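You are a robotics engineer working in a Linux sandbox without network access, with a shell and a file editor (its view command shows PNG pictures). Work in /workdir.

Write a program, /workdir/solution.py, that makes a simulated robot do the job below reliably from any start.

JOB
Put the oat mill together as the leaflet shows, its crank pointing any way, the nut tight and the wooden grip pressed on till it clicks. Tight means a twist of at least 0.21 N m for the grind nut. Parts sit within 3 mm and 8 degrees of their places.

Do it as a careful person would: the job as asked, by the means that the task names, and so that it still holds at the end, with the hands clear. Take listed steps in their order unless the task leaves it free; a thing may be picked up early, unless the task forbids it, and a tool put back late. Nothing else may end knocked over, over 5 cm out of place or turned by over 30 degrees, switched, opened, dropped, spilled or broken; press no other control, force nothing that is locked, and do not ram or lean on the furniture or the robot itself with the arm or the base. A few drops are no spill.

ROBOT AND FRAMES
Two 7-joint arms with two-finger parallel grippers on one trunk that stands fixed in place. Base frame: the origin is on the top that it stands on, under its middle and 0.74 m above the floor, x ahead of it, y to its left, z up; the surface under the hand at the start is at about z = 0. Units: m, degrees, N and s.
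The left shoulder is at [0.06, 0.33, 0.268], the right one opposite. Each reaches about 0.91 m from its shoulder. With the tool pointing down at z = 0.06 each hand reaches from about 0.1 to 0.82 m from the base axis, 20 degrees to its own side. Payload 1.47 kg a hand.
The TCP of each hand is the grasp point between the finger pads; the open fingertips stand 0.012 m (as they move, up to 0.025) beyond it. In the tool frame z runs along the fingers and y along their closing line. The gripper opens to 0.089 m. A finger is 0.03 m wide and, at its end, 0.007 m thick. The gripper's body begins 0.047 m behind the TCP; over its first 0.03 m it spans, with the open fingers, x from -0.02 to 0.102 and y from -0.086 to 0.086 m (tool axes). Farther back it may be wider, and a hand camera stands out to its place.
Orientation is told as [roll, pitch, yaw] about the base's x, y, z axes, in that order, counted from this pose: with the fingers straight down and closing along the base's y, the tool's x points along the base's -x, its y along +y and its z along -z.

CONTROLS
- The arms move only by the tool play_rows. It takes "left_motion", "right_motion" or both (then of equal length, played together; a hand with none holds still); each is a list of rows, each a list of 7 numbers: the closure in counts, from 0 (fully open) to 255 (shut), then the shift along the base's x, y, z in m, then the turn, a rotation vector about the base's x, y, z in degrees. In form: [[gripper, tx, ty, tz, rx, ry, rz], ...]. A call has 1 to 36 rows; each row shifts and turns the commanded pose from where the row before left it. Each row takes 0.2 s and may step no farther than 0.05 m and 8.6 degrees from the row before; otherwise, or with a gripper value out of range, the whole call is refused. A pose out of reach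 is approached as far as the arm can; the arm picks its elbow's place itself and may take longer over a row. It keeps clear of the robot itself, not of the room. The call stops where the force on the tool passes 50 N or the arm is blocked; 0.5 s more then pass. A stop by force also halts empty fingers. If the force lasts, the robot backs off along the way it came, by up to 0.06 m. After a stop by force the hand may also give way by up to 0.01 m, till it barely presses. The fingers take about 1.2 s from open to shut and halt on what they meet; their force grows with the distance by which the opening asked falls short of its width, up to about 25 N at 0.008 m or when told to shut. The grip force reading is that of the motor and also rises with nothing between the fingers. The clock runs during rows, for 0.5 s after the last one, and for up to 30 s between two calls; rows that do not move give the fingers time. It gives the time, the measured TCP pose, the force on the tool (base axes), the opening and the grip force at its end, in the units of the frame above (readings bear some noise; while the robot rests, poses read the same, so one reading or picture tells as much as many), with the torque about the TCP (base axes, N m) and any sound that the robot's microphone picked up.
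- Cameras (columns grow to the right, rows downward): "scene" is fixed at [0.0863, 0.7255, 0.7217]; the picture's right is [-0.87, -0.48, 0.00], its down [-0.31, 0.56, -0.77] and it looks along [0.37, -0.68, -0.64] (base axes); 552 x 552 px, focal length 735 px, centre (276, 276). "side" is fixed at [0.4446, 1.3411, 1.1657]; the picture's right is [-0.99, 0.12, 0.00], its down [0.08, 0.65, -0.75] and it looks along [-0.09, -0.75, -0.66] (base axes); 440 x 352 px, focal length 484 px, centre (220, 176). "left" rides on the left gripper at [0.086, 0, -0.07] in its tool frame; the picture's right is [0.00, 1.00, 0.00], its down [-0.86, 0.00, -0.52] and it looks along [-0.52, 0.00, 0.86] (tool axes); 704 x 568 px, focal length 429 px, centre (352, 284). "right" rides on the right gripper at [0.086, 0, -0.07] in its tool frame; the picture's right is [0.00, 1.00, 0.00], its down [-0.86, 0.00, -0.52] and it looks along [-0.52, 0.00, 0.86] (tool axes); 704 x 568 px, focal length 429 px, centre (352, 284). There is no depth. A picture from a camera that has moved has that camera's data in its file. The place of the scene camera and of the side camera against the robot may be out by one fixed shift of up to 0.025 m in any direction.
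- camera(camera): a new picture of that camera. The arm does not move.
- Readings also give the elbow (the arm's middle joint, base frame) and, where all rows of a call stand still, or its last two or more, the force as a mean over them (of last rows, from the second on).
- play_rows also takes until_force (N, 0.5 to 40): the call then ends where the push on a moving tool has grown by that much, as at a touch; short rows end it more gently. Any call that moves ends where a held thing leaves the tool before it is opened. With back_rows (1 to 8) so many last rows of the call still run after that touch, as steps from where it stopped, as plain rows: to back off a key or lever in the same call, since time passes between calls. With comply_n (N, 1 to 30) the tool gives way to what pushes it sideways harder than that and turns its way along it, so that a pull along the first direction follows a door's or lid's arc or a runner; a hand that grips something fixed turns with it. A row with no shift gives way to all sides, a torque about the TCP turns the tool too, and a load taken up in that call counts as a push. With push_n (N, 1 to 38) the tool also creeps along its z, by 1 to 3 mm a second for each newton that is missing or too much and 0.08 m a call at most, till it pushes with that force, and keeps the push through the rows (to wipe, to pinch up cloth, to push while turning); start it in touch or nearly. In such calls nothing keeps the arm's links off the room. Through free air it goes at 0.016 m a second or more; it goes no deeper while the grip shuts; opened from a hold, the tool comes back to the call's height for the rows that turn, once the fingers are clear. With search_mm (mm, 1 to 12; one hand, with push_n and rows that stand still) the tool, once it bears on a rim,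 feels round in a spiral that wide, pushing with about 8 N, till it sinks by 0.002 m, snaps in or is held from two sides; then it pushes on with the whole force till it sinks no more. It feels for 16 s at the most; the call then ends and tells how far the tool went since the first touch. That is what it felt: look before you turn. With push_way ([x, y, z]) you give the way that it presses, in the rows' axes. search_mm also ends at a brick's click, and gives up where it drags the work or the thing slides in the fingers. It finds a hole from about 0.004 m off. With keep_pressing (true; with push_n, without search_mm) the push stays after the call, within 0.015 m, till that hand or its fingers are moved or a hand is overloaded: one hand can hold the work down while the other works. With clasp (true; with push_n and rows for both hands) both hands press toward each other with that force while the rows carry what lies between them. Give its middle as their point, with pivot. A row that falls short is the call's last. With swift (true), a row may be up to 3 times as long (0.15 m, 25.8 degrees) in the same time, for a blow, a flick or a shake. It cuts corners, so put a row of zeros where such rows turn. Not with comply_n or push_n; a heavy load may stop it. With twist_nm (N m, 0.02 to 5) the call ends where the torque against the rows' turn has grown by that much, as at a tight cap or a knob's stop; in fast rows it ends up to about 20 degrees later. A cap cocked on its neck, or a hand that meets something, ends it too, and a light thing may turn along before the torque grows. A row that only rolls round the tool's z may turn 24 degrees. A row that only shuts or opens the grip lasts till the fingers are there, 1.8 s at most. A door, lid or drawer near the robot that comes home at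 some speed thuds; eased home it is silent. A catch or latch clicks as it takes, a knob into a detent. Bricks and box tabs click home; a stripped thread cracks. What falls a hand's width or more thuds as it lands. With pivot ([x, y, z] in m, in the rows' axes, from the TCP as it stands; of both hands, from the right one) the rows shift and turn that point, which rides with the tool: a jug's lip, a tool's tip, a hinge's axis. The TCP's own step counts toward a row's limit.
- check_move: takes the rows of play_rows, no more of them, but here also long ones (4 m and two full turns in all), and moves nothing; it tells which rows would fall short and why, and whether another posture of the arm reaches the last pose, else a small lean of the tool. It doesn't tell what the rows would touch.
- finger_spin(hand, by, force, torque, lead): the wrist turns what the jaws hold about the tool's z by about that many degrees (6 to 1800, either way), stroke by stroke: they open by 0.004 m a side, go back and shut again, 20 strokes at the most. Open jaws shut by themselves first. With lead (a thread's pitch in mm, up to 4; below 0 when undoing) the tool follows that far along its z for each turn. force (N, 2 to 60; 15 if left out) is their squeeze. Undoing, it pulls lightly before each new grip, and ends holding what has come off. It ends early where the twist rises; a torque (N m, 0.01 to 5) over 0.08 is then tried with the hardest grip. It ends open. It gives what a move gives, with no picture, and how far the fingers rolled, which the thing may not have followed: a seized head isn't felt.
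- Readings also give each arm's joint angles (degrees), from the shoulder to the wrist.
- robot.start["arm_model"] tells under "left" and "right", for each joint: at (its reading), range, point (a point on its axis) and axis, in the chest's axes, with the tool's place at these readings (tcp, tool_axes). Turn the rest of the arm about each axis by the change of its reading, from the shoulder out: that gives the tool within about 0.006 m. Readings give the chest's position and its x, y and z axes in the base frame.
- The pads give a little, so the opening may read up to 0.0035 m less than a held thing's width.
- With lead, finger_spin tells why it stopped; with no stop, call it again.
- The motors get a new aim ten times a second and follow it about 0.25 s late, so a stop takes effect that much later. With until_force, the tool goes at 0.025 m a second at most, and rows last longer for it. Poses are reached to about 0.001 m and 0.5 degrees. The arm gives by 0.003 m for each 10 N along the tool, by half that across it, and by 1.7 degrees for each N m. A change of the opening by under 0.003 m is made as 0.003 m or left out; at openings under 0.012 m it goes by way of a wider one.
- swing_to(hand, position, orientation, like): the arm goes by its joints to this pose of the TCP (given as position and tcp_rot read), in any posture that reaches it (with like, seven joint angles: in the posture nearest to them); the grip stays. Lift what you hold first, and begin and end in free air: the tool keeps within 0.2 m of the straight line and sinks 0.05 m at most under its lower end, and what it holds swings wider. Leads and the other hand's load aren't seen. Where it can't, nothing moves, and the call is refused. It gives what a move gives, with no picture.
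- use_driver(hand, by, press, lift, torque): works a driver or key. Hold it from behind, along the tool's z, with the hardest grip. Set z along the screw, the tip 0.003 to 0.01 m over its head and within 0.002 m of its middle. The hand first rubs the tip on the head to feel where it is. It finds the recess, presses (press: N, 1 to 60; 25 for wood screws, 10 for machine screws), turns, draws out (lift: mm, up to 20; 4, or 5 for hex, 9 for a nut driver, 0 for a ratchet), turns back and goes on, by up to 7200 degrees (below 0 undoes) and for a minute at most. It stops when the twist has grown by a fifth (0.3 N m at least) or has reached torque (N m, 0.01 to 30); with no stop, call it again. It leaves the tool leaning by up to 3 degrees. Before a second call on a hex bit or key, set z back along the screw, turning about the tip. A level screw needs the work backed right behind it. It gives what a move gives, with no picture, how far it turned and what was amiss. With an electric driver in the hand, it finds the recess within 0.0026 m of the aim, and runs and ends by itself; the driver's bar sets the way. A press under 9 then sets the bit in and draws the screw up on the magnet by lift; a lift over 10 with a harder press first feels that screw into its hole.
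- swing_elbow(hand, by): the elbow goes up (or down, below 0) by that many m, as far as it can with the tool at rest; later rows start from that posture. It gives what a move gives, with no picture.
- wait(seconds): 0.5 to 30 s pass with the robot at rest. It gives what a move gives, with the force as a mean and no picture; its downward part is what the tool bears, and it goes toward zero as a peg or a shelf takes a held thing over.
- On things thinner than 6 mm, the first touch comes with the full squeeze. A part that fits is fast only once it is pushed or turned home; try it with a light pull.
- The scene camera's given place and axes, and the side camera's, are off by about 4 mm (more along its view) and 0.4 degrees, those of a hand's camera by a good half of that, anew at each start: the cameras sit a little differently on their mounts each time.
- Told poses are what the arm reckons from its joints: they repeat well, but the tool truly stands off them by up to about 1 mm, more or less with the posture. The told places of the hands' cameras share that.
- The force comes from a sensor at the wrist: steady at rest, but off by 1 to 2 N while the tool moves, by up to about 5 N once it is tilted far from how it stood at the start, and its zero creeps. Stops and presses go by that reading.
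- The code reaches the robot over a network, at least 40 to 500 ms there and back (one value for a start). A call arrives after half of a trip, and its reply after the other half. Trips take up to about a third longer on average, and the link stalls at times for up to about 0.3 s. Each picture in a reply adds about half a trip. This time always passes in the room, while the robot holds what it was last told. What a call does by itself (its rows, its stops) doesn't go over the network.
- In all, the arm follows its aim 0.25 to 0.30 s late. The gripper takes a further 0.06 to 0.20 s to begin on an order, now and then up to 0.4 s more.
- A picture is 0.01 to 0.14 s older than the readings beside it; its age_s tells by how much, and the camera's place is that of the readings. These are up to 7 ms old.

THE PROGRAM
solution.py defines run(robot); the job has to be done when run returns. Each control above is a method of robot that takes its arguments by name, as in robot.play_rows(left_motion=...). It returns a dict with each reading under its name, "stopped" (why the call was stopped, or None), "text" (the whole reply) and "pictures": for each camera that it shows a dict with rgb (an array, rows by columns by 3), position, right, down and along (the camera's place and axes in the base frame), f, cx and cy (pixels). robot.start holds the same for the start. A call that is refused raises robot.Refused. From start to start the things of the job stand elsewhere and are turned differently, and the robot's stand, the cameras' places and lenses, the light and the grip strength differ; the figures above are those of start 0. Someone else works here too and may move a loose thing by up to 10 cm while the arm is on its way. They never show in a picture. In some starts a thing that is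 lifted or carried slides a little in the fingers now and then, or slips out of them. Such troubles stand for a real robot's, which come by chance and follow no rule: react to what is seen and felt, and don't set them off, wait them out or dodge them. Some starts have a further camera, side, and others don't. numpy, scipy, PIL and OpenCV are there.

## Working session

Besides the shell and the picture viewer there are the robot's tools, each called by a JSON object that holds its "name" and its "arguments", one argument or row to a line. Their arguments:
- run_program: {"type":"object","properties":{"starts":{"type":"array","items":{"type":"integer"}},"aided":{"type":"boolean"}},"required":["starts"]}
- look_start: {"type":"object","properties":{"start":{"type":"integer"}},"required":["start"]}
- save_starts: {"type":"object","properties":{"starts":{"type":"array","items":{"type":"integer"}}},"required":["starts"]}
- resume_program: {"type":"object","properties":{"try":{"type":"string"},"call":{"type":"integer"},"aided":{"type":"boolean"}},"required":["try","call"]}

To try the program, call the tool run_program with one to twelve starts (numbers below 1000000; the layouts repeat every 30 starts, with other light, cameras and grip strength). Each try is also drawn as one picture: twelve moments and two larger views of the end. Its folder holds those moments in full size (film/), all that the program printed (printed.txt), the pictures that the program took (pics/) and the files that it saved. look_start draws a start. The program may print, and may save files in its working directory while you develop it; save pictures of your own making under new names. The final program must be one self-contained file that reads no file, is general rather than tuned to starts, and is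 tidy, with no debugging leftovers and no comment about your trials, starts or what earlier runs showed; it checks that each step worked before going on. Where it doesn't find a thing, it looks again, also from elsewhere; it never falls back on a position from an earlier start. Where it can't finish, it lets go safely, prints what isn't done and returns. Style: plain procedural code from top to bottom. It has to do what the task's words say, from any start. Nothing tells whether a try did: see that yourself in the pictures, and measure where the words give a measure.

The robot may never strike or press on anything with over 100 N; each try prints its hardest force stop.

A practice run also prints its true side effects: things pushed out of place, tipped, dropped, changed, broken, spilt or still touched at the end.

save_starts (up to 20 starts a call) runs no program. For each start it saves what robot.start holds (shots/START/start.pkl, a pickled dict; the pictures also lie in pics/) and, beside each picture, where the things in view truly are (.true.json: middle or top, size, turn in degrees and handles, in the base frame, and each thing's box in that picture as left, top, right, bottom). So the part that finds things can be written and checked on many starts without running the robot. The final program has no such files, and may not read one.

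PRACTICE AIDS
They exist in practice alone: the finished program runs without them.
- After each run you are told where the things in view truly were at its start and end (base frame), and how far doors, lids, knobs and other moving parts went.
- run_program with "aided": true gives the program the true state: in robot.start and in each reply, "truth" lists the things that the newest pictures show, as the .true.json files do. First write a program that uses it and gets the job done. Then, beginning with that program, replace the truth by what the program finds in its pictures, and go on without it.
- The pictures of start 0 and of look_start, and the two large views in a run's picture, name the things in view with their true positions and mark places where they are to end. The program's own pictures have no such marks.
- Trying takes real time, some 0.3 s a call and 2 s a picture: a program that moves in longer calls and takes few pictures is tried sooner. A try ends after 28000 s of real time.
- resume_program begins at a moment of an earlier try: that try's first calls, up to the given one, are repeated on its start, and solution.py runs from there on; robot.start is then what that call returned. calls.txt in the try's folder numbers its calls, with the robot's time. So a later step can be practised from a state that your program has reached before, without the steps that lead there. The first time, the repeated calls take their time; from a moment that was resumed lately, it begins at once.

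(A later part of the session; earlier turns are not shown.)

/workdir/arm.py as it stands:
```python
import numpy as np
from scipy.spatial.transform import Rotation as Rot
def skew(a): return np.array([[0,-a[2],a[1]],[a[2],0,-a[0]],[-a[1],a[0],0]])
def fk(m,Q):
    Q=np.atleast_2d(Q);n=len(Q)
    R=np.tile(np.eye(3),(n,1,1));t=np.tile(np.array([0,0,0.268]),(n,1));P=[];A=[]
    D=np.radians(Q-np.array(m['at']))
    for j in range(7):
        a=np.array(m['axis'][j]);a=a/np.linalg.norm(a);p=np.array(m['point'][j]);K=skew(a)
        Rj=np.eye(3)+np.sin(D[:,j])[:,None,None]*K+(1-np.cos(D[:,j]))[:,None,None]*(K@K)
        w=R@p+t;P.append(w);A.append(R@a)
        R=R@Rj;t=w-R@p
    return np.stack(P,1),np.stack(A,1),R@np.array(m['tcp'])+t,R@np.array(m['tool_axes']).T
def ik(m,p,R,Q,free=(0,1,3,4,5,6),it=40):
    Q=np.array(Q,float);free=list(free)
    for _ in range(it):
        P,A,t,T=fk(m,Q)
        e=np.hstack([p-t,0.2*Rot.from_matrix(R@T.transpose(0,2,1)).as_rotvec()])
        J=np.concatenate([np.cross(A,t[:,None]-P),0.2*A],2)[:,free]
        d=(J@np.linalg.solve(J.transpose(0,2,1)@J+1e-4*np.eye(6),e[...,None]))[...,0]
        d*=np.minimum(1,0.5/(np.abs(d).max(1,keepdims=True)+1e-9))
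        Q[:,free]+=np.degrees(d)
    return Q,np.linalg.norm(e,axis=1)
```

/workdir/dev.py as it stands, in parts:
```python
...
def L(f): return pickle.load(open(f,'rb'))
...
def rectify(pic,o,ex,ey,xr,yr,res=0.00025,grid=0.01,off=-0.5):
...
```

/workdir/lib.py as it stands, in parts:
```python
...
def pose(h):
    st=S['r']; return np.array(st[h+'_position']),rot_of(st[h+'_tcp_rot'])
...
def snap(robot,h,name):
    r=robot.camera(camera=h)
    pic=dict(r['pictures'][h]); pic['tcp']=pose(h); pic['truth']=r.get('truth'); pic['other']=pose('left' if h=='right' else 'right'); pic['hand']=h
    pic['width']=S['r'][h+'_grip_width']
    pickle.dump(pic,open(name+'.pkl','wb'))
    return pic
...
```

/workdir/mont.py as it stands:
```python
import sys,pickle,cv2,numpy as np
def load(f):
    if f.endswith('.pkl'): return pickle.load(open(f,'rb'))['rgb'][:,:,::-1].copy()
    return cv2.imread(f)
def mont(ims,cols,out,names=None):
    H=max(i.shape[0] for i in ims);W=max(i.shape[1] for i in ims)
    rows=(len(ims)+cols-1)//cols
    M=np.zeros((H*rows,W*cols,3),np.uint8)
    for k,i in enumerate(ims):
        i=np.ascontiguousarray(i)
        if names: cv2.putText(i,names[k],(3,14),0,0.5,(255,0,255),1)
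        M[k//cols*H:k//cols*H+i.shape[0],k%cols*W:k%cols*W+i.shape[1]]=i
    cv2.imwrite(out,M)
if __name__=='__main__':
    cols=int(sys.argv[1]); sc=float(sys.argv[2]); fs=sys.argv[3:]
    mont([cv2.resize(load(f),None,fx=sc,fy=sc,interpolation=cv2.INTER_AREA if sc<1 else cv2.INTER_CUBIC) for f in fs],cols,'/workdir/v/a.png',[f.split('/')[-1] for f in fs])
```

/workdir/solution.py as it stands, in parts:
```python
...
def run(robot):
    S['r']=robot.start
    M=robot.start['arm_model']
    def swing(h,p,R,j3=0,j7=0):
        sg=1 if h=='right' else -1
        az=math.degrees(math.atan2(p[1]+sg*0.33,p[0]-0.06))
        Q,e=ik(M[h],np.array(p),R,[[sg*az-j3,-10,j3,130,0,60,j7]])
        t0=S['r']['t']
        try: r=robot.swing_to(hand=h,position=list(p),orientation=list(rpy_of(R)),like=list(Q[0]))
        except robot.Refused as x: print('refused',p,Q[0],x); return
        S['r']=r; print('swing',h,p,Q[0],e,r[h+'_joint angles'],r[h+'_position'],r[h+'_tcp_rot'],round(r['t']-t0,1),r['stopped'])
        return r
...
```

View /workdir/v/a.png

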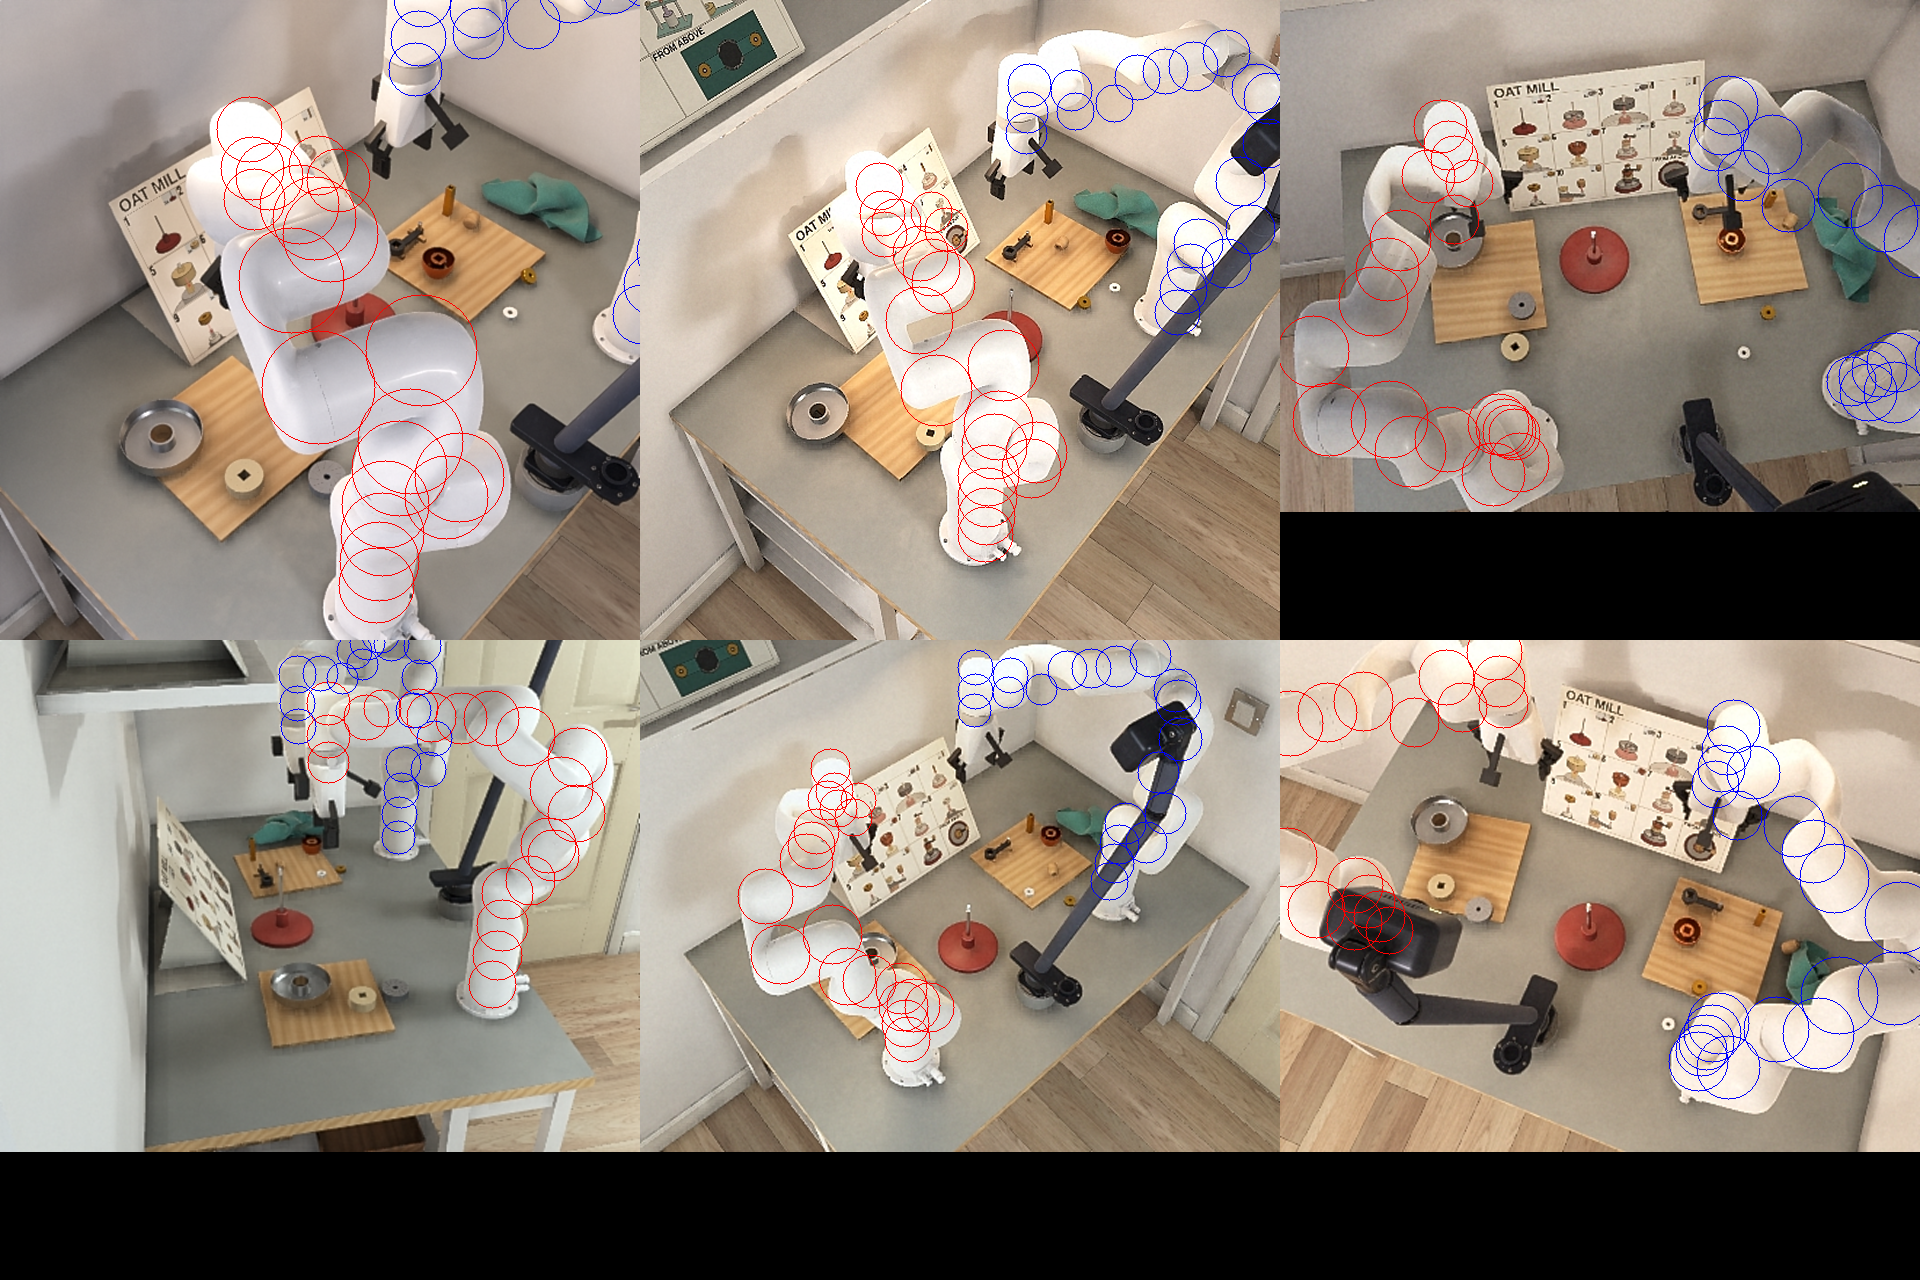

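```bash
mkdir -p /workdir/src; cd /workdir; cat > src/p0_head.py <<'E'
"""Puts the oat mill together: pan, bed stone, sleeve, runner stone, hopper, crank, collar, nut, grip."""
import math

import cv2
import numpy as np
from scipy.spatial.transform import Rotation
import os, pickle, time  #DBG

EX, EY, EZ = np.eye(3)
HANDS = ("left", "right")
SIDE = {"left": -1, "right": 1}
TOOL_DOWN = np.diag([-1.0, 1.0, -1.0])
CAMERA_ON_TOOL = np.array([0.086, 0.0, -0.07])
FULL_OPENING = 0.0887


class Trouble(Exception):
    """A step did not work; the text says which."""


# ---------------------------------------------------------------- geometry

def turn(axis, degrees):
    """Rotation matrix about an axis."""
    return Rotation.from_rotvec(unit(axis) * math.radians(degrees)).as_matrix()


def unit(v):
    v = np.asarray(v, float)
    return v / np.maximum(np.linalg.norm(v, axis=-1, keepdims=True), 1e-12)


def angle_between(a, b):
    return math.degrees(math.acos(np.clip(unit(a) @ unit(b), -1, 1)))


def rotvec(R):
    return Rotation.from_matrix(R).as_rotvec()


def from_rotvec(v):
    return Rotation.from_rotvec(v).as_matrix()


def upright_to(axis):
    """The smallest rotation that takes the vertical to this axis."""
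    normal = np.cross(EZ, axis)
    return turn(normal if np.linalg.norm(normal) > 1e-9 else EX, angle_between(EZ, axis))


def heading(v):
    return math.degrees(math.atan2(v[1], v[0]))


def wrap(degrees, period=360.0):
    return (degrees + period / 2) % period - period / 2


def tool_rotation(yaw, lean=0.0):
    """Fingers down; lean tips the hand about its closing line so that the camera rises."""
    return turn(EZ, yaw) @ turn(EY, lean) @ TOOL_DOWN


def compose(a, b):
    """Pose b, given in the frame of pose a. A pose is (position, rotation)."""
    return a[0] + a[1] @ b[0], a[1] @ b[1]


def invert(a):
    return -a[1].T @ a[0], a[1].T


def shifted(pose, shift):
    return pose[0] + np.asarray(shift, float), pose[1]


def between(a, b, share):
    return a[0] + (b[0] - a[0]) * share, from_rotvec(rotvec(b[1] @ a[1].T) * share) @ a[1]


E
cat > src/p1_arm.py <<'E'
# ---------------------------------------------------------------- the arms' kinematics and clearance

def forward(model, joints):
    """Joint points, joint axes, TCP and tool rotation for each row of joint angles."""
    change = np.radians(np.atleast_2d(joints) - model["at"])
    R = np.tile(np.eye(3), (len(change), 1, 1))
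    t = np.tile(model["chest"], (len(change), 1))
    points, axes = [], []
    for j, (axis, point) in enumerate(zip(model["axis"], model["point"])):
        K = np.cross(np.eye(3), axis)
        points.append(R @ point + t)
        axes.append(R @ axis)
        a = change[:, j, None, None]
        R = R @ (np.eye(3) + np.sin(a) * K + (1 - np.cos(a)) * (K @ K))
        t = points[-1] - R @ point
    return np.stack(points, 1), np.stack(axes, 1), R @ model["tcp"] + t, R @ model["tool_axes"].T


def inverse(model, position, rotation, joints, rounds):
    """Least joint change that reaches the poses; also the miss and how far each is from a singular posture."""
    joints = np.array(joints, float)
    for _ in range(rounds):
        points, axes, tcp, R = forward(model, joints)
        miss = np.hstack([position - tcp, 0.2 * rotvec(rotation @ R.transpose(0, 2, 1))])
        J = np.concatenate([np.cross(axes, tcp[:, None] - points), 0.2 * axes], 2)
        JJ = J.transpose(0, 2, 1) @ J
        step = (J @ np.linalg.solve(JJ + 1e-4 * np.eye(6), miss[..., None]))[..., 0]
        joints += np.degrees(step * np.minimum(1, 0.6 / (np.abs(step).max(1, keepdims=True) + 1e-9)))
    return joints, np.linalg.norm(miss, axis=1), np.sqrt(np.maximum(np.linalg.eigvalsh(JJ)[:, 0], 0))


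ARM_RADII = np.array([0.05] * 5 + [0.048] * 5 + [0.05, 0.05, 0.045, 0.043, 0.04, 0.036, 0.036, 0.042, 0.042, 0.04])
UPPER_ARM, WRIST = slice(0, 9), slice(14, 20)


def arm_spheres(hand, points, axes, R):
    """Centres of the spheres that cover an arm, from its foot to its wrist."""
    s = SIDE[hand]
    shoulder, elbow, wrist = points[:, 1], points[:, 3], points[:, 4]
    upper, fore = s * axes[:, 2], s * axes[:, 4]
    at_shoulder, at_elbow, at_wrist = s * axes[:, 1], s * axes[:, 3], s * axes[:, 5]
    centres = [shoulder * [1, 1, k] for k in (0.1, 0.33, 0.55, 0.78, 1)]
    centres += [shoulder + 0.07 * at_shoulder, shoulder + 0.06 * at_shoulder + 0.08 * upper,
                shoulder + 0.14 * upper, shoulder + 0.22 * upper,
                elbow + 0.025 * at_elbow, elbow - 0.07 * at_elbow,
                wrist - 0.25 * fore - 0.07 * at_elbow, wrist - 0.22 * fore, wrist - 0.16 * fore,
                wrist - 0.11 * fore - 0.015 * at_wrist, wrist - 0.07 * fore - 0.06 * at_wrist,
                wrist - 0.06 * at_wrist, wrist,
                points[:, 6] - 0.11 * R[:, :, 2], points[:, 6] - 0.05 * R[:, :, 2]]
    return np.stack(centres, 1)


def fingertip(opening):
    """How far the fingertips stand beyond the TCP."""
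    return math.sqrt(0.055 ** 2 - (opening / 2 - 0.009) ** 2) - 0.03


def hand_spheres(opening):
    """Spheres (x, y, z, radius) that cover the gripper and its camera, in the tool frame."""
    tip, half = fingertip(opening), opening / 2
    balls = [(0.094, 0, -0.085, 0.021), (0.075, 0, -0.099, 0.007), (0.062, 0, -0.107, 0.007),
             (0.049, 0, -0.115, 0.007), (0, 0, -0.072, 0.024)]
    for s in (-1, 1):
        balls += [(x, s * (half + 0.0035), tip - z, 0.0035)
                  for x in (-0.012, -0.004, 0.004, 0.012) for z in (0.003, 0.011, 0.02, 0.03, 0.04)]
        balls += [(x, s * (half + 0.007), tip - z, 0.006) for x in (-0.005, 0.005) for z in (0.016, 0.027, 0.038)]
        balls += [(0, s * (half + 0.012), tip - 0.05, 0.014), (0, s * (half + 0.03), tip - 0.07, 0.011),
                  (0, s * max(0.048, half + 0.034), -0.07, 0.011), (0, s * 0.03, -0.075, 0.026),
                  (0, s * 0.02, -0.105, 0.033), (0, s * 0.01, -0.145, 0.042)]
        balls += [(x, s * y, -0.06, 0.012) for x in (-0.013, 0.013) for y in (0.014, 0.042)]
        balls += [(-0.049, s * 0.007, z, 0.012) for z in (-0.092, -0.114)]
    return np.array(balls)


def tube(centre, R, outer, height, inner=-1.0, gap=0.0):
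    """A cylinder about the z of R, hollow if inner is given; gap is the distance to keep from it."""
    return {"centre": np.asarray(centre, float), "R": R, "half": np.array([outer, inner, height / 2]),
            "round": True, "gap": gap}


def block(centre, R, size, gap=0.0):
    return {"centre": np.asarray(centre, float), "R": R, "half": np.asarray(size) / 2, "round": False, "gap": gap}


def clearance(centres, radii, solids):
    """For each set of spheres, the least distance to any of the solids."""
    least = np.full(len(centres), 1.0)
    low = centres.min((0, 1)) - 0.1
    high = centres.max((0, 1)) + 0.1
    for solid in solids:
        a, b, c = solid["half"]
        reach = np.abs(solid["R"]) @ ((a, a, c) if solid["round"] else (a, b, c))
        if np.any(solid["centre"] + reach < low) or np.any(solid["centre"] - reach > high):
            continue
        local = (centres - solid["centre"]) @ solid["R"]
        if solid["round"]:
            r = np.hypot(local[..., 0], local[..., 1])
            out = [np.maximum(r - a, b - r), np.abs(local[..., 2]) - c]
        else:
            out = [np.abs(local[..., k]) - h for k, h in enumerate((a, b, c))]
        distance = np.sqrt(sum(np.maximum(o, 0) ** 2 for o in out)) + np.minimum(np.maximum.reduce(out), 0)
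        least = np.minimum(least, (distance - radii).min(1) - solid["gap"])
    return least


def sphere_gap(a, radii_a, b, radii_b):
    squared = (a * a).sum(-1)[:, :, None] + (b * b).sum(-1)[:, None] - 2 * a @ b.transpose(0, 2, 1)
    return (np.sqrt(np.maximum(squared, 0)) - radii_a[:, None] - radii_b).min((1, 2))


def hand_clearance(positions, rotations, balls, solids):
    return clearance(balls[:, :3] @ rotations.transpose(0, 2, 1) + positions[:, None], balls[:, 3], solids)


def other_hand(hand):
    return HANDS[1 - HANDS.index(hand)]


def arm_clearance(world, hand, joints, balls, solids):
    """Least distance of the arm's links to the solids, and of arm and hand to the robot itself."""
    points, axes, tcp, R = forward(world["model"][hand], joints)
    links = arm_spheres(hand, points, axes, R)
    large = balls[balls[:, 3] > 0.01]
    far_end = np.concatenate([links[:, WRIST], large[:, :3] @ R.transpose(0, 2, 1) + tcp[:, None]], 1)
    far_radii = np.concatenate([ARM_RADII[WRIST], large[:, 3]])
    least = np.minimum(clearance(links[:, 5:], ARM_RADII[5:], solids),
                       sphere_gap(far_end, far_radii, links[:, UPPER_ARM], ARM_RADII[UPPER_ARM]))
    least = np.minimum(least, sphere_gap(far_end[:, 6:], far_radii[6:], links[:, 9:14], ARM_RADII[9:14]))
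    other = other_hand(hand)
    points, axes, tcp, R = forward(world["model"][other], joints_of(world, other))
    body = hand_spheres(FULL_OPENING)
    body = body[body[:, 3] > 0.005]
    its = np.concatenate([arm_spheres(other, points, axes, R), (body[:, :3] @ R[0].T + tcp)[None]], 1)
    mine = np.concatenate([links[:, 5:14], far_end], 1)
    return np.minimum(least, sphere_gap(mine, np.concatenate([ARM_RADII[5:14], far_radii]),
                                        its, np.concatenate([ARM_RADII, body[:, 3]])) - 0.01)


def joint_strain(model, joints):
    """Zero for postures well inside the joint ranges, large near their ends."""
    low, high = model["range"].T
    room = np.minimum(joints - low, high - joints)
    comfort = np.array([40, 35, 40, 20, 40, 30, 45])
    return (np.maximum(1 - room / comfort, 0) ** 2).sum(1) * 4 + 100.0 * (room < comfort * 0.25).any(1)


def posture_seeds(world, hand, position):
    """Starting guesses that cover the elbow's and the wrist's choices."""
    azimuth = SIDE[hand] * heading(position - world["model"][hand]["point"][0])
    return np.array([[azimuth - 0.8 * swivel, -10, swivel, 135, roll, bend, 0]
                     for swivel in (-75, -35, 0, 35, 75)
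                     for roll, bend in ((0, 55), (-80, 45), (80, 45), (-110, -25), (110, -25))])


def best_postures(world, hand, routes, costs, balls, solids, count=3):
    """Ranks routes (equally long lists of tool poses) with the posture in which each should begin."""
    model, now = world["model"][hand], joints_of(world, hand)
    seeds = [np.vstack([posture_seeds(world, hand, route[0][0]), now]) for route in routes]
    which = np.repeat(np.arange(len(routes)), len(seeds[0]))
    positions = np.array([[p for p, _ in route] for route in routes])
    rotations = np.array([[R for _, R in route] for route in routes])
    joints = np.vstack(seeds)
    facing = forward(model, joints)[3].transpose(0, 2, 1) @ rotations[which, 0]
    joints[:, 6] += SIDE[hand] * np.degrees(np.arctan2(facing[:, 1, 0], facing[:, 0, 0]))
    first = joints = wrap(inverse(model, positions[which, 0], rotations[which, 0], joints, 22)[0])
    total = np.asarray(costs, float)[which] + np.abs(first - now) @ np.array([2, 2, 2, 1, 2, 1, 1]) / 900
    worst = np.zeros(len(which))
    for k in range(positions.shape[1]):
        before = joints
        joints, miss, manipulability = inverse(model, positions[which, k], rotations[which, k], joints, 5)
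        room = arm_clearance(world, hand, joints, balls, solids)
        strain = joint_strain(model, joints) + (np.maximum(1 - room / 0.04, 0) * 1.5) ** 2
        strain += np.maximum(0.05 - manipulability, 0) * 50 + (joints[:, 2] / 120) ** 2 * 0.4
        strain += 100.0 * ((miss > 0.001) | (room < 0.004) | (np.abs(joints - before).max(1) > 45))
        worst = np.maximum(worst, strain)
        keep = worst < 50
        which, first, joints, total, worst = which[keep], first[keep], joints[keep], total[keep], worst[keep]
        if not len(which):
            return []
    ranked = []
    for k in np.argsort(total + worst):
        if all(which[k] != index or np.abs(first[k] - q).max() > 40 for _, index, q in ranked):
            ranked.append((total[k] + worst[k], which[k], first[k]))
            if len(ranked) == count:
                break
    return ranked


def joint_path(world, hand, goal, balls, solids):
    """Postures that lead to the goal with room all along the way, or None."""
    model, start = world["model"][hand], joints_of(world, hand)

    def room_along(*stops):
        joints = np.vstack([np.linspace(a, b, 3 + int(np.abs(b - a).max() / 5)) for a, b in zip(stops, stops[1:])])
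        _, _, tcp, R = forward(model, joints)
        room = np.minimum(hand_clearance(tcp, R, balls, solids), arm_clearance(world, hand, joints, balls, solids))
        from_ends = np.minimum(np.abs(joints - start).max(1), np.abs(joints - goal).max(1))
        wanted = np.minimum(0.022, min(room[0], room[-1]) - 0.002 + from_ends * 0.0006)
        return (room - wanted).min() >= 0

    if room_along(start, goal):
        return [goal]
    rng = np.random.default_rng(0)
    low, high = model["range"].T
    for spread in (8, 16, 28, 45):
        for _ in range(30):
            offset = rng.normal(0, spread, 7)
            share = rng.uniform(0, 0.5, 7)
            stops = [np.clip(start + (goal - start) * s + offset, low + 8, high - 8) for s in (share, 1 - share)]
            if room_along(start, *stops, goal):
                return stops + [goal]
    return None


# ---------------------------------------------------------------- moving

def joints_of(world, hand):
    return np.array(world["reading"][hand + "_joint angles"], float)


def tool_pose(world, hand):
    reading = world["reading"]
    R = Rotation.from_euler("xyz", reading[hand + "_tcp_rot"], degrees=True).as_matrix() @ TOOL_DOWN
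    return np.array(reading[hand + "_position"], float), R


def force_on(world, hand):
    return np.array(world["reading"][hand + "_force"], float)


def opening_of(world, hand):
    return world["reading"][hand + "_grip_width"]


def rows_to(world, hand, pose, step):
    position, R = tool_pose(world, hand)
    shift, spin = pose[0] - position, np.degrees(rotvec(pose[1] @ R.T))
    count = max(1, math.ceil(np.linalg.norm(shift) / step), math.ceil(np.linalg.norm(spin) / 7))
    return [[world["closure"][hand], *map(float, shift / count), *map(float, spin / count)]] * count


def play(robot, world, hand, rows, **options):
    """Plays rows; tells why they stopped, if they did."""
    for k in range(0, len(rows), 36):
        world["reading"] = robot.play_rows(**{hand + "_motion": rows[k:k + 36]}, **options)
        world["heard"] += world["reading"]["text"]
        if world["reading"]["stopped"]:
            return world["reading"]["stopped"]
    return None


def move(robot, world, hand, pose, step=0.025, **options):
    """A straight move of the tool."""
    return play(robot, world, hand, rows_to(world, hand, pose, step), **options)


def swing(robot, world, hand, path):
    """Follows a list of postures in short swings; tells whether it arrived."""
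    model = world["model"][hand]
    for goal in path:
        start = joints_of(world, hand)
        count = math.ceil(np.max(np.abs(goal - start) / (40, 40, 40, 40, 55, 55, 100)))
        for joints in np.linspace(start, goal, count + 1)[1:]:
            _, _, tcp, R = forward(model, joints)
            angles = Rotation.from_matrix(R[0] @ TOOL_DOWN).as_euler("xyz", degrees=True)
            try:
                world["reading"] = robot.swing_to(hand=hand, position=tcp[0].tolist(), orientation=angles.tolist(),
                                                  like=joints.tolist())
            except robot.Refused as refusal:
                log("swing refused", refusal, joints)  #DBG
                return False
            world["heard"] += world["reading"]["text"]
            if world["reading"]["stopped"] or np.abs(joints_of(world, hand) - joints).max() > 15:
                log("swing off", world["reading"]["stopped"], joints, joints_of(world, hand))  #DBG
                return False
    return True


def go_to_best(robot, world, hand, routes, costs, balls, solids):
    """Swings to the beginning of the best route that the arm can follow; gives its index or None."""
    order = np.argsort(costs)
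    for batch in (order[:40], order[40:120], order[120:280]):
        if not len(batch):
            break
        ranked = best_postures(world, hand, [routes[k] for k in batch], np.asarray(costs)[batch], balls, solids, 5)
        for cost, index, posture in ranked:
            path = joint_path(world, hand, posture, balls, solids)
            log("  posture", hand, round(cost, 2), posture.round(), "path", path and len(path))  #DBG
            if path and swing(robot, world, hand, path):
                return batch[index]
    return None


def new_world(robot):
    models = {}
    for hand in HANDS:
        told = robot.start["arm_model"][hand]
        model = {key: np.array(told[key], float) for key in ("at", "range", "point", "axis", "tcp", "tool_axes")}
        model["axis"] = unit(model["axis"])
        model["chest"] = np.array(robot.start["chest position"], float)
        models[hand] = model
    return {"model": models, "reading": robot.start, "heard": "", "closure": {hand: 0 for hand in HANDS}}


def log(*a):  #DBG
    np.set_printoptions(precision=4, suppress=True, linewidth=200)  #DBG
    print(*a, flush=True)  #DBG


E
cat > src/x_survey.py <<'E'
def snap(robot, world, hand, name):
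    r = robot.camera(camera=hand)
    pic = dict(r["pictures"][hand]); pic["tool"] = tool_pose(world, hand); pic["hand"] = hand; pic["opening"] = opening_of(world, hand)
    pic["truth"] = r.get("truth"); pic["joints"] = {h: joints_of(world, h) for h in HANDS}
    pickle.dump(pic, open(name + ".pkl", "wb"))

def run(robot):
    world = new_world(robot)
    I = np.eye(3)
    solids = [block((0.3, 0, -0.4), I, (2, 2, 1.16)), block((0.75, 0, 0.1), I, (0.35, 2, 0.36)), block((0.3, -1.0, 0.5), I, (3, 1.0, 2)),
              block((1.15, 0, 0.5), I, (1, 3, 2)), block((0.9, 0, 1.2), I, (1, 3, 1)),
              tube((-0.085, 0, 0.45), upright_to(np.array([-0.24, 0, 1.0])), 0.03, 0.75), block((-0.15, 0, 0.85), I, (0.2, 0.2, 0.2))]
    balls = hand_spheres(FULL_OPENING)
    for hand in HANDS:
        s = SIDE[hand]
        for k, (x, y, yaws) in enumerate(((0.33, -0.14, (-100, -90, -80)), (0.44, -0.28, (170, 180, 190)), (0.33, -0.38, (80, 90, 100)))):
            routes = []
            for yaw in yaws:
                for lean in (5, 12):
                    R = tool_rotation(s * yaw, lean)
                    routes.append([(np.array([x, s * y, 0.40]) - R @ CAMERA_ON_TOOL, R)])
            t = time.time()
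            i = go_to_best(robot, world, hand, routes, np.zeros(len(routes)), balls, solids)
            log(hand, k, i, round(time.time() - t, 1), joints_of(world, hand), tool_pose(world, hand)[0])
            snap(robot, world, hand, hand + str(k))
E
cat > build.sh <<'E'
#!/bin/bash
cd /workdir/src; cat "$@" > ../solution.py; python3 -m py_compile ../solution.py
E
chmod +x build.sh; ./build.sh p0_head.py p1_arm.py x_survey.py
```

```text
(no output)
```

{"name": "run_program", "arguments": {
  "starts": [12,23],
  "aided": true
}}

```text
start 12: the program ran to its end; ended at 30 s after 15 calls; force stops 0; side effects: none; picture: runs/006_start12/film.png
truly, at the start (base frame, m): mill stand middle [0.337, 0.199, 0.085], turned 109.0 degrees; flour pan middle [0.408, 0.457, 0.023], turned 91.0 degrees; grey bed stone middle [0.273, 0.355, 0.019], turned -90.0 degrees; square drive sleeve middle [0.418, -0.195, 0.044], turned -90.0 degrees; beige runner stone middle [0.191, 0.37, 0.011], turned -34.0 degrees; copper hopper middle [0.284, -0.107, 0.026], turned 2.0 degrees; black crank middle [0.418, -0.074, 0.033], turned -90.0 degrees; white collar middle [0.194, -0.052, 0.005], turned -147.0 degrees; grind nut middle [0.201, -0.167, 0.008], turned 159.0 degrees; wooden grip middle [0.486, -0.162, 0.013], turned 15.0 degrees; oat mill leaflet middle [0.598, 0.201, 0.133], turned -90.0 degrees; parts board middle [0.343, -0.125, 0.013], turned -90.0 degrees; parts board middle [0.343, 0.425, 0.005], turned -90.0 degrees; teal washcloth middle [0.305, -0.33, 0.023], its own corners [[0.3, -0.339, 0.003], [0.413, -0.352, 0.005], [0.354, -0.383, 0.036], [0.176, -0.357, 0.003]], 26% lying open
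truly, at the end (base frame, m): mill stand middle [0.337, 0.199, 0.085], turned 109.0 degrees; flour pan middle [0.408, 0.457, 0.023], turned 91.0 degrees; grey bed stone middle [0.273, 0.355, 0.019], turned -90.0 degrees; square drive sleeve middle [0.418, -0.195, 0.044], turned -90.0 degrees; beige runner stone middle [0.191, 0.37, 0.011], turned -34.0 degrees; copper hopper middle [0.284, -0.107, 0.026], turned 2.0 degrees; black crank middle [0.418, -0.074, 0.033], turned -90.0 degrees; white collar middle [0.194, -0.052, 0.005], turned -147.0 degrees; grind nut middle [0.201, -0.167, 0.008], turned 159.0 degrees; wooden grip middle [0.486, -0.162, 0.013], turned 15.0 degrees; teal washcloth middle [0.305, -0.33, 0.023], its own corners [[0.3, -0.339, 0.003], [0.413, -0.352, 0.005], [0.354, -0.383, 0.036], [0.176, -0.357, 0.003]], 26% lying open; parts board middle [0.343, 0.425, 0.005], turned -90.0 degrees; parts board middle [0.343, -0.125, 0.013], turned -90.0 degrees; oat mill leaflet middle [0.598, 0.201, 0.133], turned -90.0 degrees
  posture left 0.44 [ -9. -41.  19. 135.  17.  85. -86.] path 1
left 0 2 8.4 [ -8.1 -41.2  18.2 134.7  17.   84.5 -85.8] [0.3302 0.2195 0.3225]
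  posture left 0.13 [-12. -40.  13. 136.  10.  79. -13.] path 1
left 1 4 2.9 [-12.4 -39.9  13.4 135.8   9.8  78.9 -13.3] [0.362  0.2938 0.3225]
  posture left 0.14 [-12. -46.  15. 138.   6.  86.  78.] path 1
left 2 4 3.4 [-12.5 -46.4  15.1 138.1   6.2  86.2  77.7] [0.3159 0.3018 0.3223]
  posture right 0.28 [  8. -35.   7. 133.   9.  82. -87.] path 1
right 0 4 4.2 [  9.3 -35.1   6.  132.8   8.7  81.8 -86.7] [ 0.3439 -0.2181  0.3223]
  posture right 0.14 [  2. -39.   3. 136.   3.  78.  -6.] path 1
right 1 4 3.1 [  1.7 -38.9   3.6 136.2   2.8  77.8  -5.7] [ 0.3617 -0.2932  0.3226]
  posture right 0.14 [  1. -44.   6. 138.  -1.  86.  86.] path 1
right 2 4 3.2 [ -0.2 -44.5   7.3 138.    0.2  85.8  84.9] [ 0.3163 -0.3019  0.323 ]

start 23: the program ran to its end; ended at 23 s after 15 calls; force stops 0; side effects: none; picture: runs/006_start23/film.png
truly, at the start (base frame, m): mill stand middle [0.325, -0.162, 0.085], turned 100.0 degrees; flour pan middle [0.385, 0.223, 0.023], turned -151.0 degrees; grey bed stone middle [0.236, 0.183, 0.019], turned -66.0 degrees; square drive sleeve middle [0.42, -0.483, 0.044], turned -90.0 degrees; beige runner stone middle [0.205, 0.103, 0.016], turned 177.0 degrees; copper hopper middle [0.335, -0.335, 0.026], turned -121.0 degrees; black crank middle [0.42, -0.362, 0.033], turned -90.0 degrees; white collar middle [0.153, -0.399, 0.005], turned -16.0 degrees; grind nut middle [0.259, -0.379, 0.018], turned -94.0 degrees; wooden grip middle [0.299, -0.496, 0.023], turned 28.0 degrees; oat mill leaflet middle [0.595, -0.052, 0.133], turned -91.0 degrees; teal washcloth middle [0.305, -0.63, 0.023], its own corners [[0.3, -0.639, 0.003], [0.413, -0.652, 0.005], [0.354, -0.683, 0.036], [0.176, -0.657, 0.003]], 26%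 lying open; parts board middle [0.354, 0.133, 0.005], turned -91.0 degrees; parts board middle [0.345, -0.413, 0.013], turned -90.0 degrees
truly, at the end (base frame, m): mill stand middle [0.325, -0.162, 0.085], turned 100.0 degrees; flour pan middle [0.385, 0.223, 0.023], turned -151.0 degrees; grey bed stone middle [0.236, 0.183, 0.019], turned -66.0 degrees; square drive sleeve middle [0.42, -0.483, 0.044], turned -90.0 degrees; beige runner stone middle [0.205, 0.103, 0.016], turned 177.0 degrees; copper hopper middle [0.335, -0.335, 0.026], turned -121.0 degrees; black crank middle [0.42, -0.362, 0.033], turned -90.0 degrees; white collar middle [0.153, -0.399, 0.005], turned -16.0 degrees; grind nut middle [0.259, -0.379, 0.018], turned -94.0 degrees; wooden grip middle [0.299, -0.496, 0.023], turned 28.0 degrees; parts board middle [0.345, -0.413, 0.013], turned -90.0 degrees; parts board middle [0.354, 0.133, 0.005], turned -91.0 degrees; oat mill leaflet middle [0.595, -0.052, 0.133], turned -91.0 degrees; teal washcloth middle [0.305, -0.63, 0.023], its own corners [[0.3, -0.639, 0.003], [0.413, -0.652, 0.005], [0.354, -0.683, 0.036], [0.176, -0.657, 0.003]], 26% lying open
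  posture left 0.32 [ 16. -35.   2. 133.   6.  81. -84.] path 1
left 0 4 3.4 [ 15.9 -34.8   1.3 132.8   5.7  81.5 -83.8] [0.3441 0.2182 0.3224]
  posture left 0.14 [  5. -39.   1. 136.   1.  78.  -4.] path 1
left 1 4 2.6 [  5.  -38.7   1.1 136.    1.2  77.7  -4.4] [0.3624 0.2937 0.3231]
  posture left 0.14 [  5. -44.   4. 138.  -2.  86.  88.] path 1
left 2 4 3.0 [  5.6 -43.9   3.5 138.   -2.4  85.8  88.3] [0.3172 0.3017 0.3223]
  posture right 0.47 [  7. -39.   8. 135.  10.  82. -78.] path 1
right 0 2 6.9 [  9.  -38.8   6.8 135.1   9.1  82.3 -76.8] [ 0.3296 -0.219   0.3228]
  posture right 0.12 [  2. -39.   3. 136.   3.  78.  -6.] path 1
right 1 4 2.8 [  1.8 -38.8   3.4 136.1   2.7  77.9  -5.8] [ 0.3615 -0.294   0.3224]
  posture right 0.14 [  1. -44.   6. 138.  -1.  86.  86.] path 1
right 2 4 2.4 [  0.1 -44.7   7.  138.2   0.1  85.7  85.2] [ 0.3162 -0.302   0.3226]
```

```bash
cd /workdir; cd runs/006_start23; python3 ../../mont.py 3 0.9 left0.pkl left1.pkl left2.pkl right0.pkl right1.pkl right2.pkl
```

```text
(no output)
```

View /workdir/v/a.png

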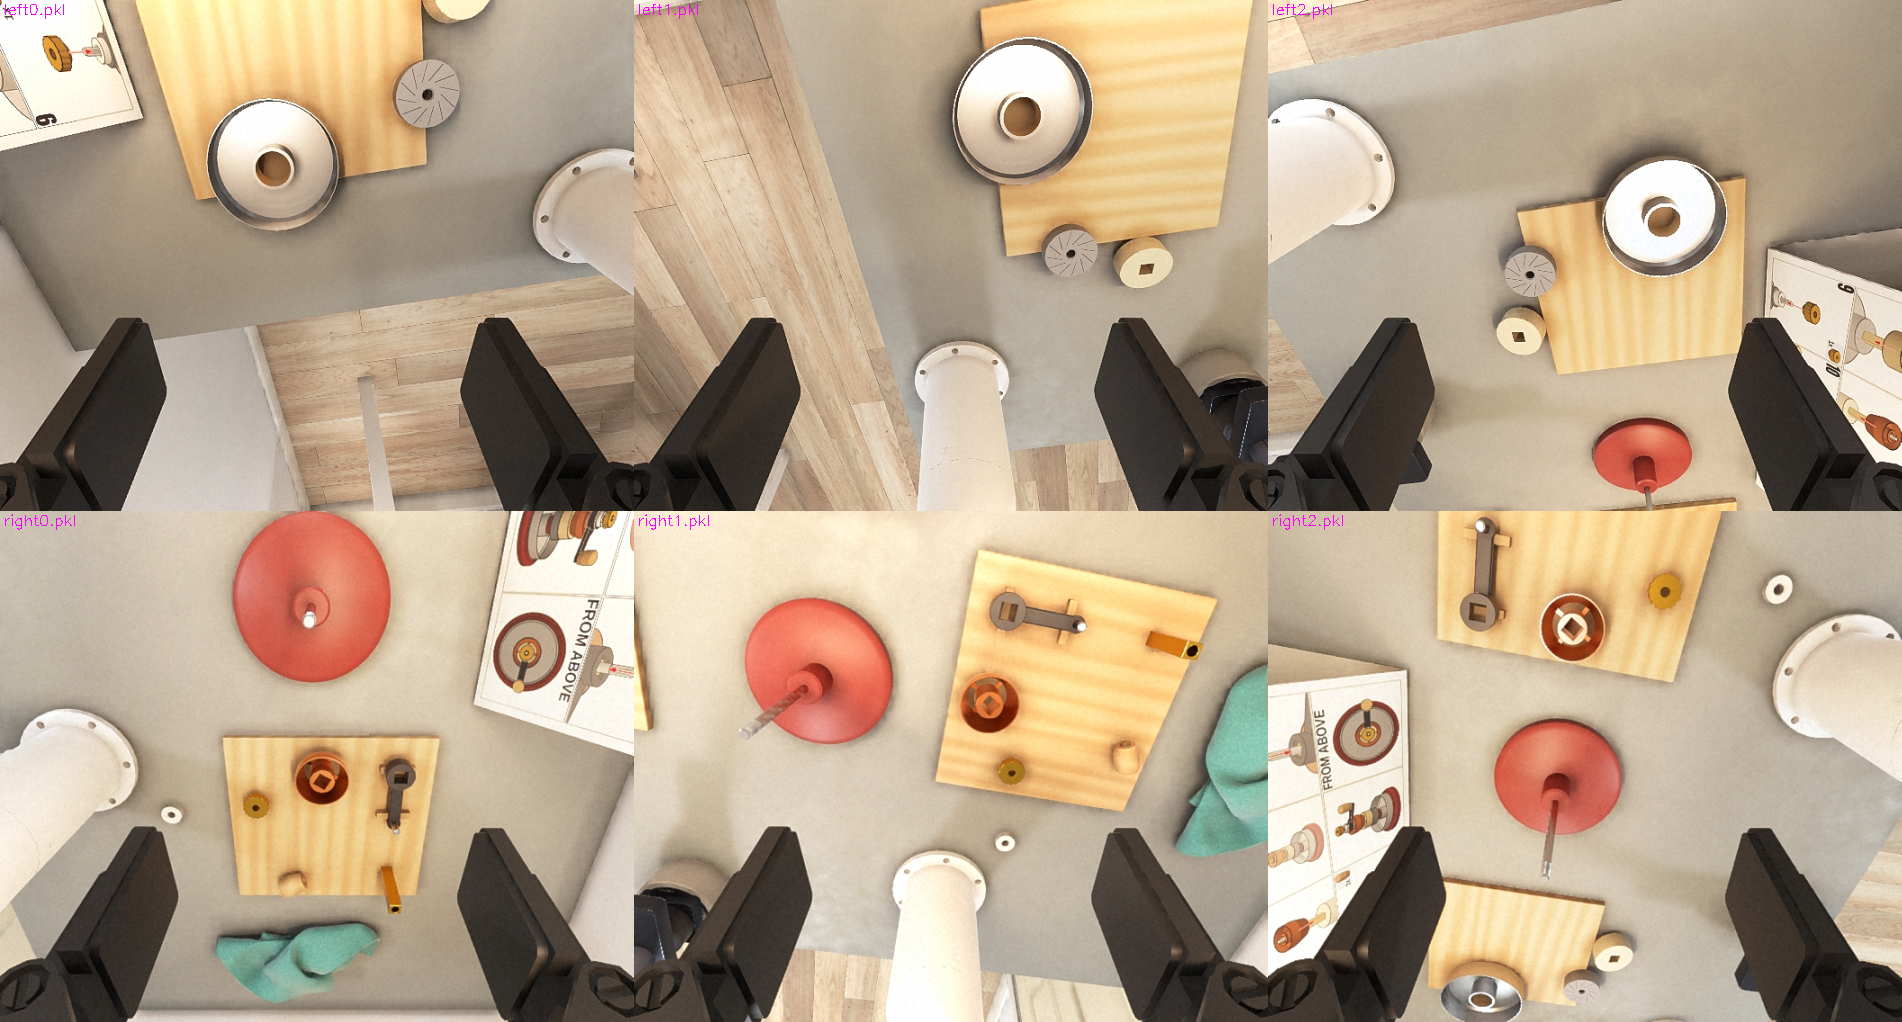

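```bash
cd /workdir; python3 - <<'E'
s=open('src/p1_arm.py').read()
s=s.replace('    print(*a, flush=True)  #DBG','    print(*a, file=open("log.txt", "a"))  #DBG')
open('src/p1_arm.py','w').write(s)
s=open('src/x_survey.py').read()
s=s.replace("for lean in (5, 12):","for lean in (18,):").replace("(0.33, -0.14, (-100, -90, -80)), (0.44, -0.28, (170, 180, 190)), (0.33, -0.38, (80, 90, 100))","(0.33, -0.14, (-100, -90, -80)), (0.44, -0.28, (170, 180, 190)), (0.33, -0.40, (80, 90, 100))").replace("s * y, 0.40]","s * y, 0.42]")
open('src/x_survey.py','w').write(s)
s+='''
    T = {t["name"]: t for t in robot.start["truth"]}
    solids[0] = block((0.3, 0, -0.5), I, (2, 2, 1.04))
    solids[1] = block((0.65, 0, 0.05), turn(EY, -54), (0.5, 0.44, 0.11))
    for n, t in T.items():
        if "size" in t and "leaflet" not in n and "board" not in n and "stand" not in n:
            solids.append(tube(t["centre"], I, max(t["size"][:2]) / 2, t["size"][2]))
    c = np.array(T["mill stand"]["centre"])
    solids.append(tube(c, I, 0.01, 0.17))
    def view(hand, target, name, lean, dist, yaws):
        routes = []
        for yaw in yaws:
            R = tool_rotation(yaw, lean)
            p = target - dist * (R @ np.array([-math.sin(0.42), 0, math.cos(0.42)])) - R @ CAMERA_ON_TOOL
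            if hand_clearance(p[None], R[None], balls, solids)[0] > 0.005: routes.append([(p, R)])
        if routes and go_to_best(robot, world, hand, routes, np.zeros(len(routes)), balls, solids) is not None:
            snap(robot, world, hand, name)
    for hand, names in (("left", ["flour pan", "grey bed stone", "beige runner stone", "mill stand"]), ("right", ["copper hopper", "black crank", "square drive sleeve", "white collar", "grind nut", "wooden grip", "mill stand"])):
        for n in names:
            c = np.array(T[n]["centre"]); key = n.split()[-2 if "stone" in n else -1]
            if key == "stand":
                view(hand, c + [0, 0, 0.075], hand + "tip0", -45, 0.1, range(-180, 180, 15))
                view(hand, c + [0, 0, -0.03], hand + "tip1", -40, 0.2, range(-180, 180, 15))
                view(hand, c + [0, 0, 0.075], hand + "tip2", 10, 0.13, range(-180, 180, 15))
                continue
            view(hand, c, key + "0", -28, 0.18 if key == "pan" else 0.135, range(60, 180, 15))
            view(hand, c, key + "1", -28, 0.18 if key == "pan" else 0.135, range(-180, -45, 15))
            view(hand, c, key + "2", 15, 0.18 if key == "pan" else 0.15, range(-180, 180, 15))
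        R = tool_rotation(180, 10)
        go_to_best(robot, world, hand, [[(np.array([0.33, -0.33 * SIDE[hand], 0.3]), R)]], [0], balls, solids)
'''
open('src/x_close.py','w').write(s)
E
./build.sh p0_head.py p1_arm.py x_close.py
```

```text
(no output)
```

{"name": "run_program", "arguments": {
  "starts": [20],
  "aided": true
}}

```text
start 20: the program ran to its end; ended at 175 s after 126 calls; force stops 0; side effects: none; picture: runs/007_start20/film.png
truly, at the start (base frame, m): mill stand middle [0.408, -0.019, 0.085], turned -116.0 degrees; flour pan middle [0.506, 0.298, 0.023], turned 92.0 degrees; grey bed stone middle [0.323, 0.205, 0.019], turned -90.0 degrees; square drive sleeve middle [0.46, -0.33, 0.044], turned -90.0 degrees; beige runner stone middle [0.289, 0.309, 0.021], turned -94.0 degrees; copper hopper middle [0.384, -0.18, 0.026], turned 25.0 degrees; black crank middle [0.459, -0.209, 0.033], turned -90.0 degrees; white collar middle [0.304, -0.304, 0.015], turned -84.0 degrees; grind nut middle [0.252, -0.228, 0.009], turned -67.0 degrees; wooden grip middle [0.372, -0.292, 0.023], turned 143.0 degrees; parts board middle [0.393, 0.275, 0.005], turned -90.0 degrees; parts board middle [0.384, -0.261, 0.013], turned -90.0 degrees; oat mill leaflet middle [0.646, -0.048, 0.133], turned -90.0 degrees; teal washcloth middle [0.355, -0.48, 0.023], its own corners [[0.35, -0.489, 0.003], [0.463, -0.502, 0.005], [0.404, -0.533, 0.036], [0.226, -0.507, 0.003]], 26% lying open
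truly, at the end (base frame, m): mill stand middle [0.408, -0.019, 0.085], turned -116.0 degrees; flour pan middle [0.506, 0.298, 0.023], turned 92.0 degrees; grey bed stone middle [0.323, 0.205, 0.019], turned -90.0 degrees; square drive sleeve middle [0.46, -0.33, 0.044], turned -90.0 degrees; beige runner stone middle [0.289, 0.309, 0.021], turned -94.0 degrees; copper hopper middle [0.336, -0.234, 0.026], turned 26.0 degrees; black crank middle [0.459, -0.209, 0.033], turned -90.0 degrees; white collar middle [0.304, -0.304, 0.015], turned -84.0 degrees; grind nut middle [0.252, -0.228, 0.009], turned -67.0 degrees; wooden grip middle [0.373, -0.287, 0.023], turned 77.0 degrees; parts board middle [0.393, 0.275, 0.005], turned -90.0 degrees; parts board middle [0.384, -0.261, 0.013], turned -90.0 degrees; teal washcloth middle [0.355, -0.48, 0.023], its own corners [[0.35, -0.489, 0.003], [0.463, -0.502, 0.005], [0.404, -0.533, 0.036], [0.226, -0.507, 0.003]], 26% lying open
```

```bash
cd /workdir; ./build.sh p0_head.py p1_arm.py x_survey.py; cd runs/007_start20; ls *.pkl | tr '\n' ' '; python3 - <<'E'
import sys; sys.path.insert(0,'/workdir')
from dev import *
from mont import mont
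ims=[];names=[]
for n,name,r in (('pan0','flour pan',0.07),('bed0','grey bed stone',0.035),('runner0','beige runner stone',0.035),('hopper0','copper hopper',0.035),('crank0','black crank',0.05),('sleeve0','square drive sleeve',0.04),('nut0','grind nut',0.02),('collar0','white collar',0.02),('grip0','wooden grip',0.025),('grip1','wooden grip',0.025),('grip2','wooden grip',0.025),('righttip0','mill stand',0.025),('lefttip0','mill stand',0.025),('righttip1','mill stand',0.09),('righttip2','mill stand',0.025)):
    try: pic=L(n+'.pkl')
    except: continue
    T={t['name']:t for t in pic['truth']}
    c=np.array(T[name]['centre'])
    if 'tip' in n: c[2]=0.155 if r<0.05 else 0.05
    d=c-pic['position'];d/=np.linalg.norm(d);ex=np.cross(d,[0,0,1]);ex/=np.linalg.norm(ex)
    ims.append(rectify(pic,c,ex,np.cross(d,ex),(-r,r),(-r,r),res=r/195,grid=0));names.append(n)
mont(ims,5,'/workdir/v/a.png',names)
E
```

```text
bed0.pkl bed1.pkl bed2.pkl collar0.pkl collar1.pkl collar2.pkl crank0.pkl crank1.pkl crank2.pkl grip0.pkl grip1.pkl grip2.pkl hopper0.pkl hopper1.pkl hopper2.pkl left0.pkl left1.pkl left2.pkl lefttip0.pkl lefttip1.pkl lefttip2.pkl nut0.pkl nut1.pkl nut2.pkl pan0.pkl pan1.pkl pan2.pkl right0.pkl right1.pkl right2.pkl righttip0.pkl righttip1.pkl righttip2.pkl runner0.pkl runner1.pkl runner2.pkl sleeve0.pkl sleeve1.pkl sleeve2.pkl 
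```

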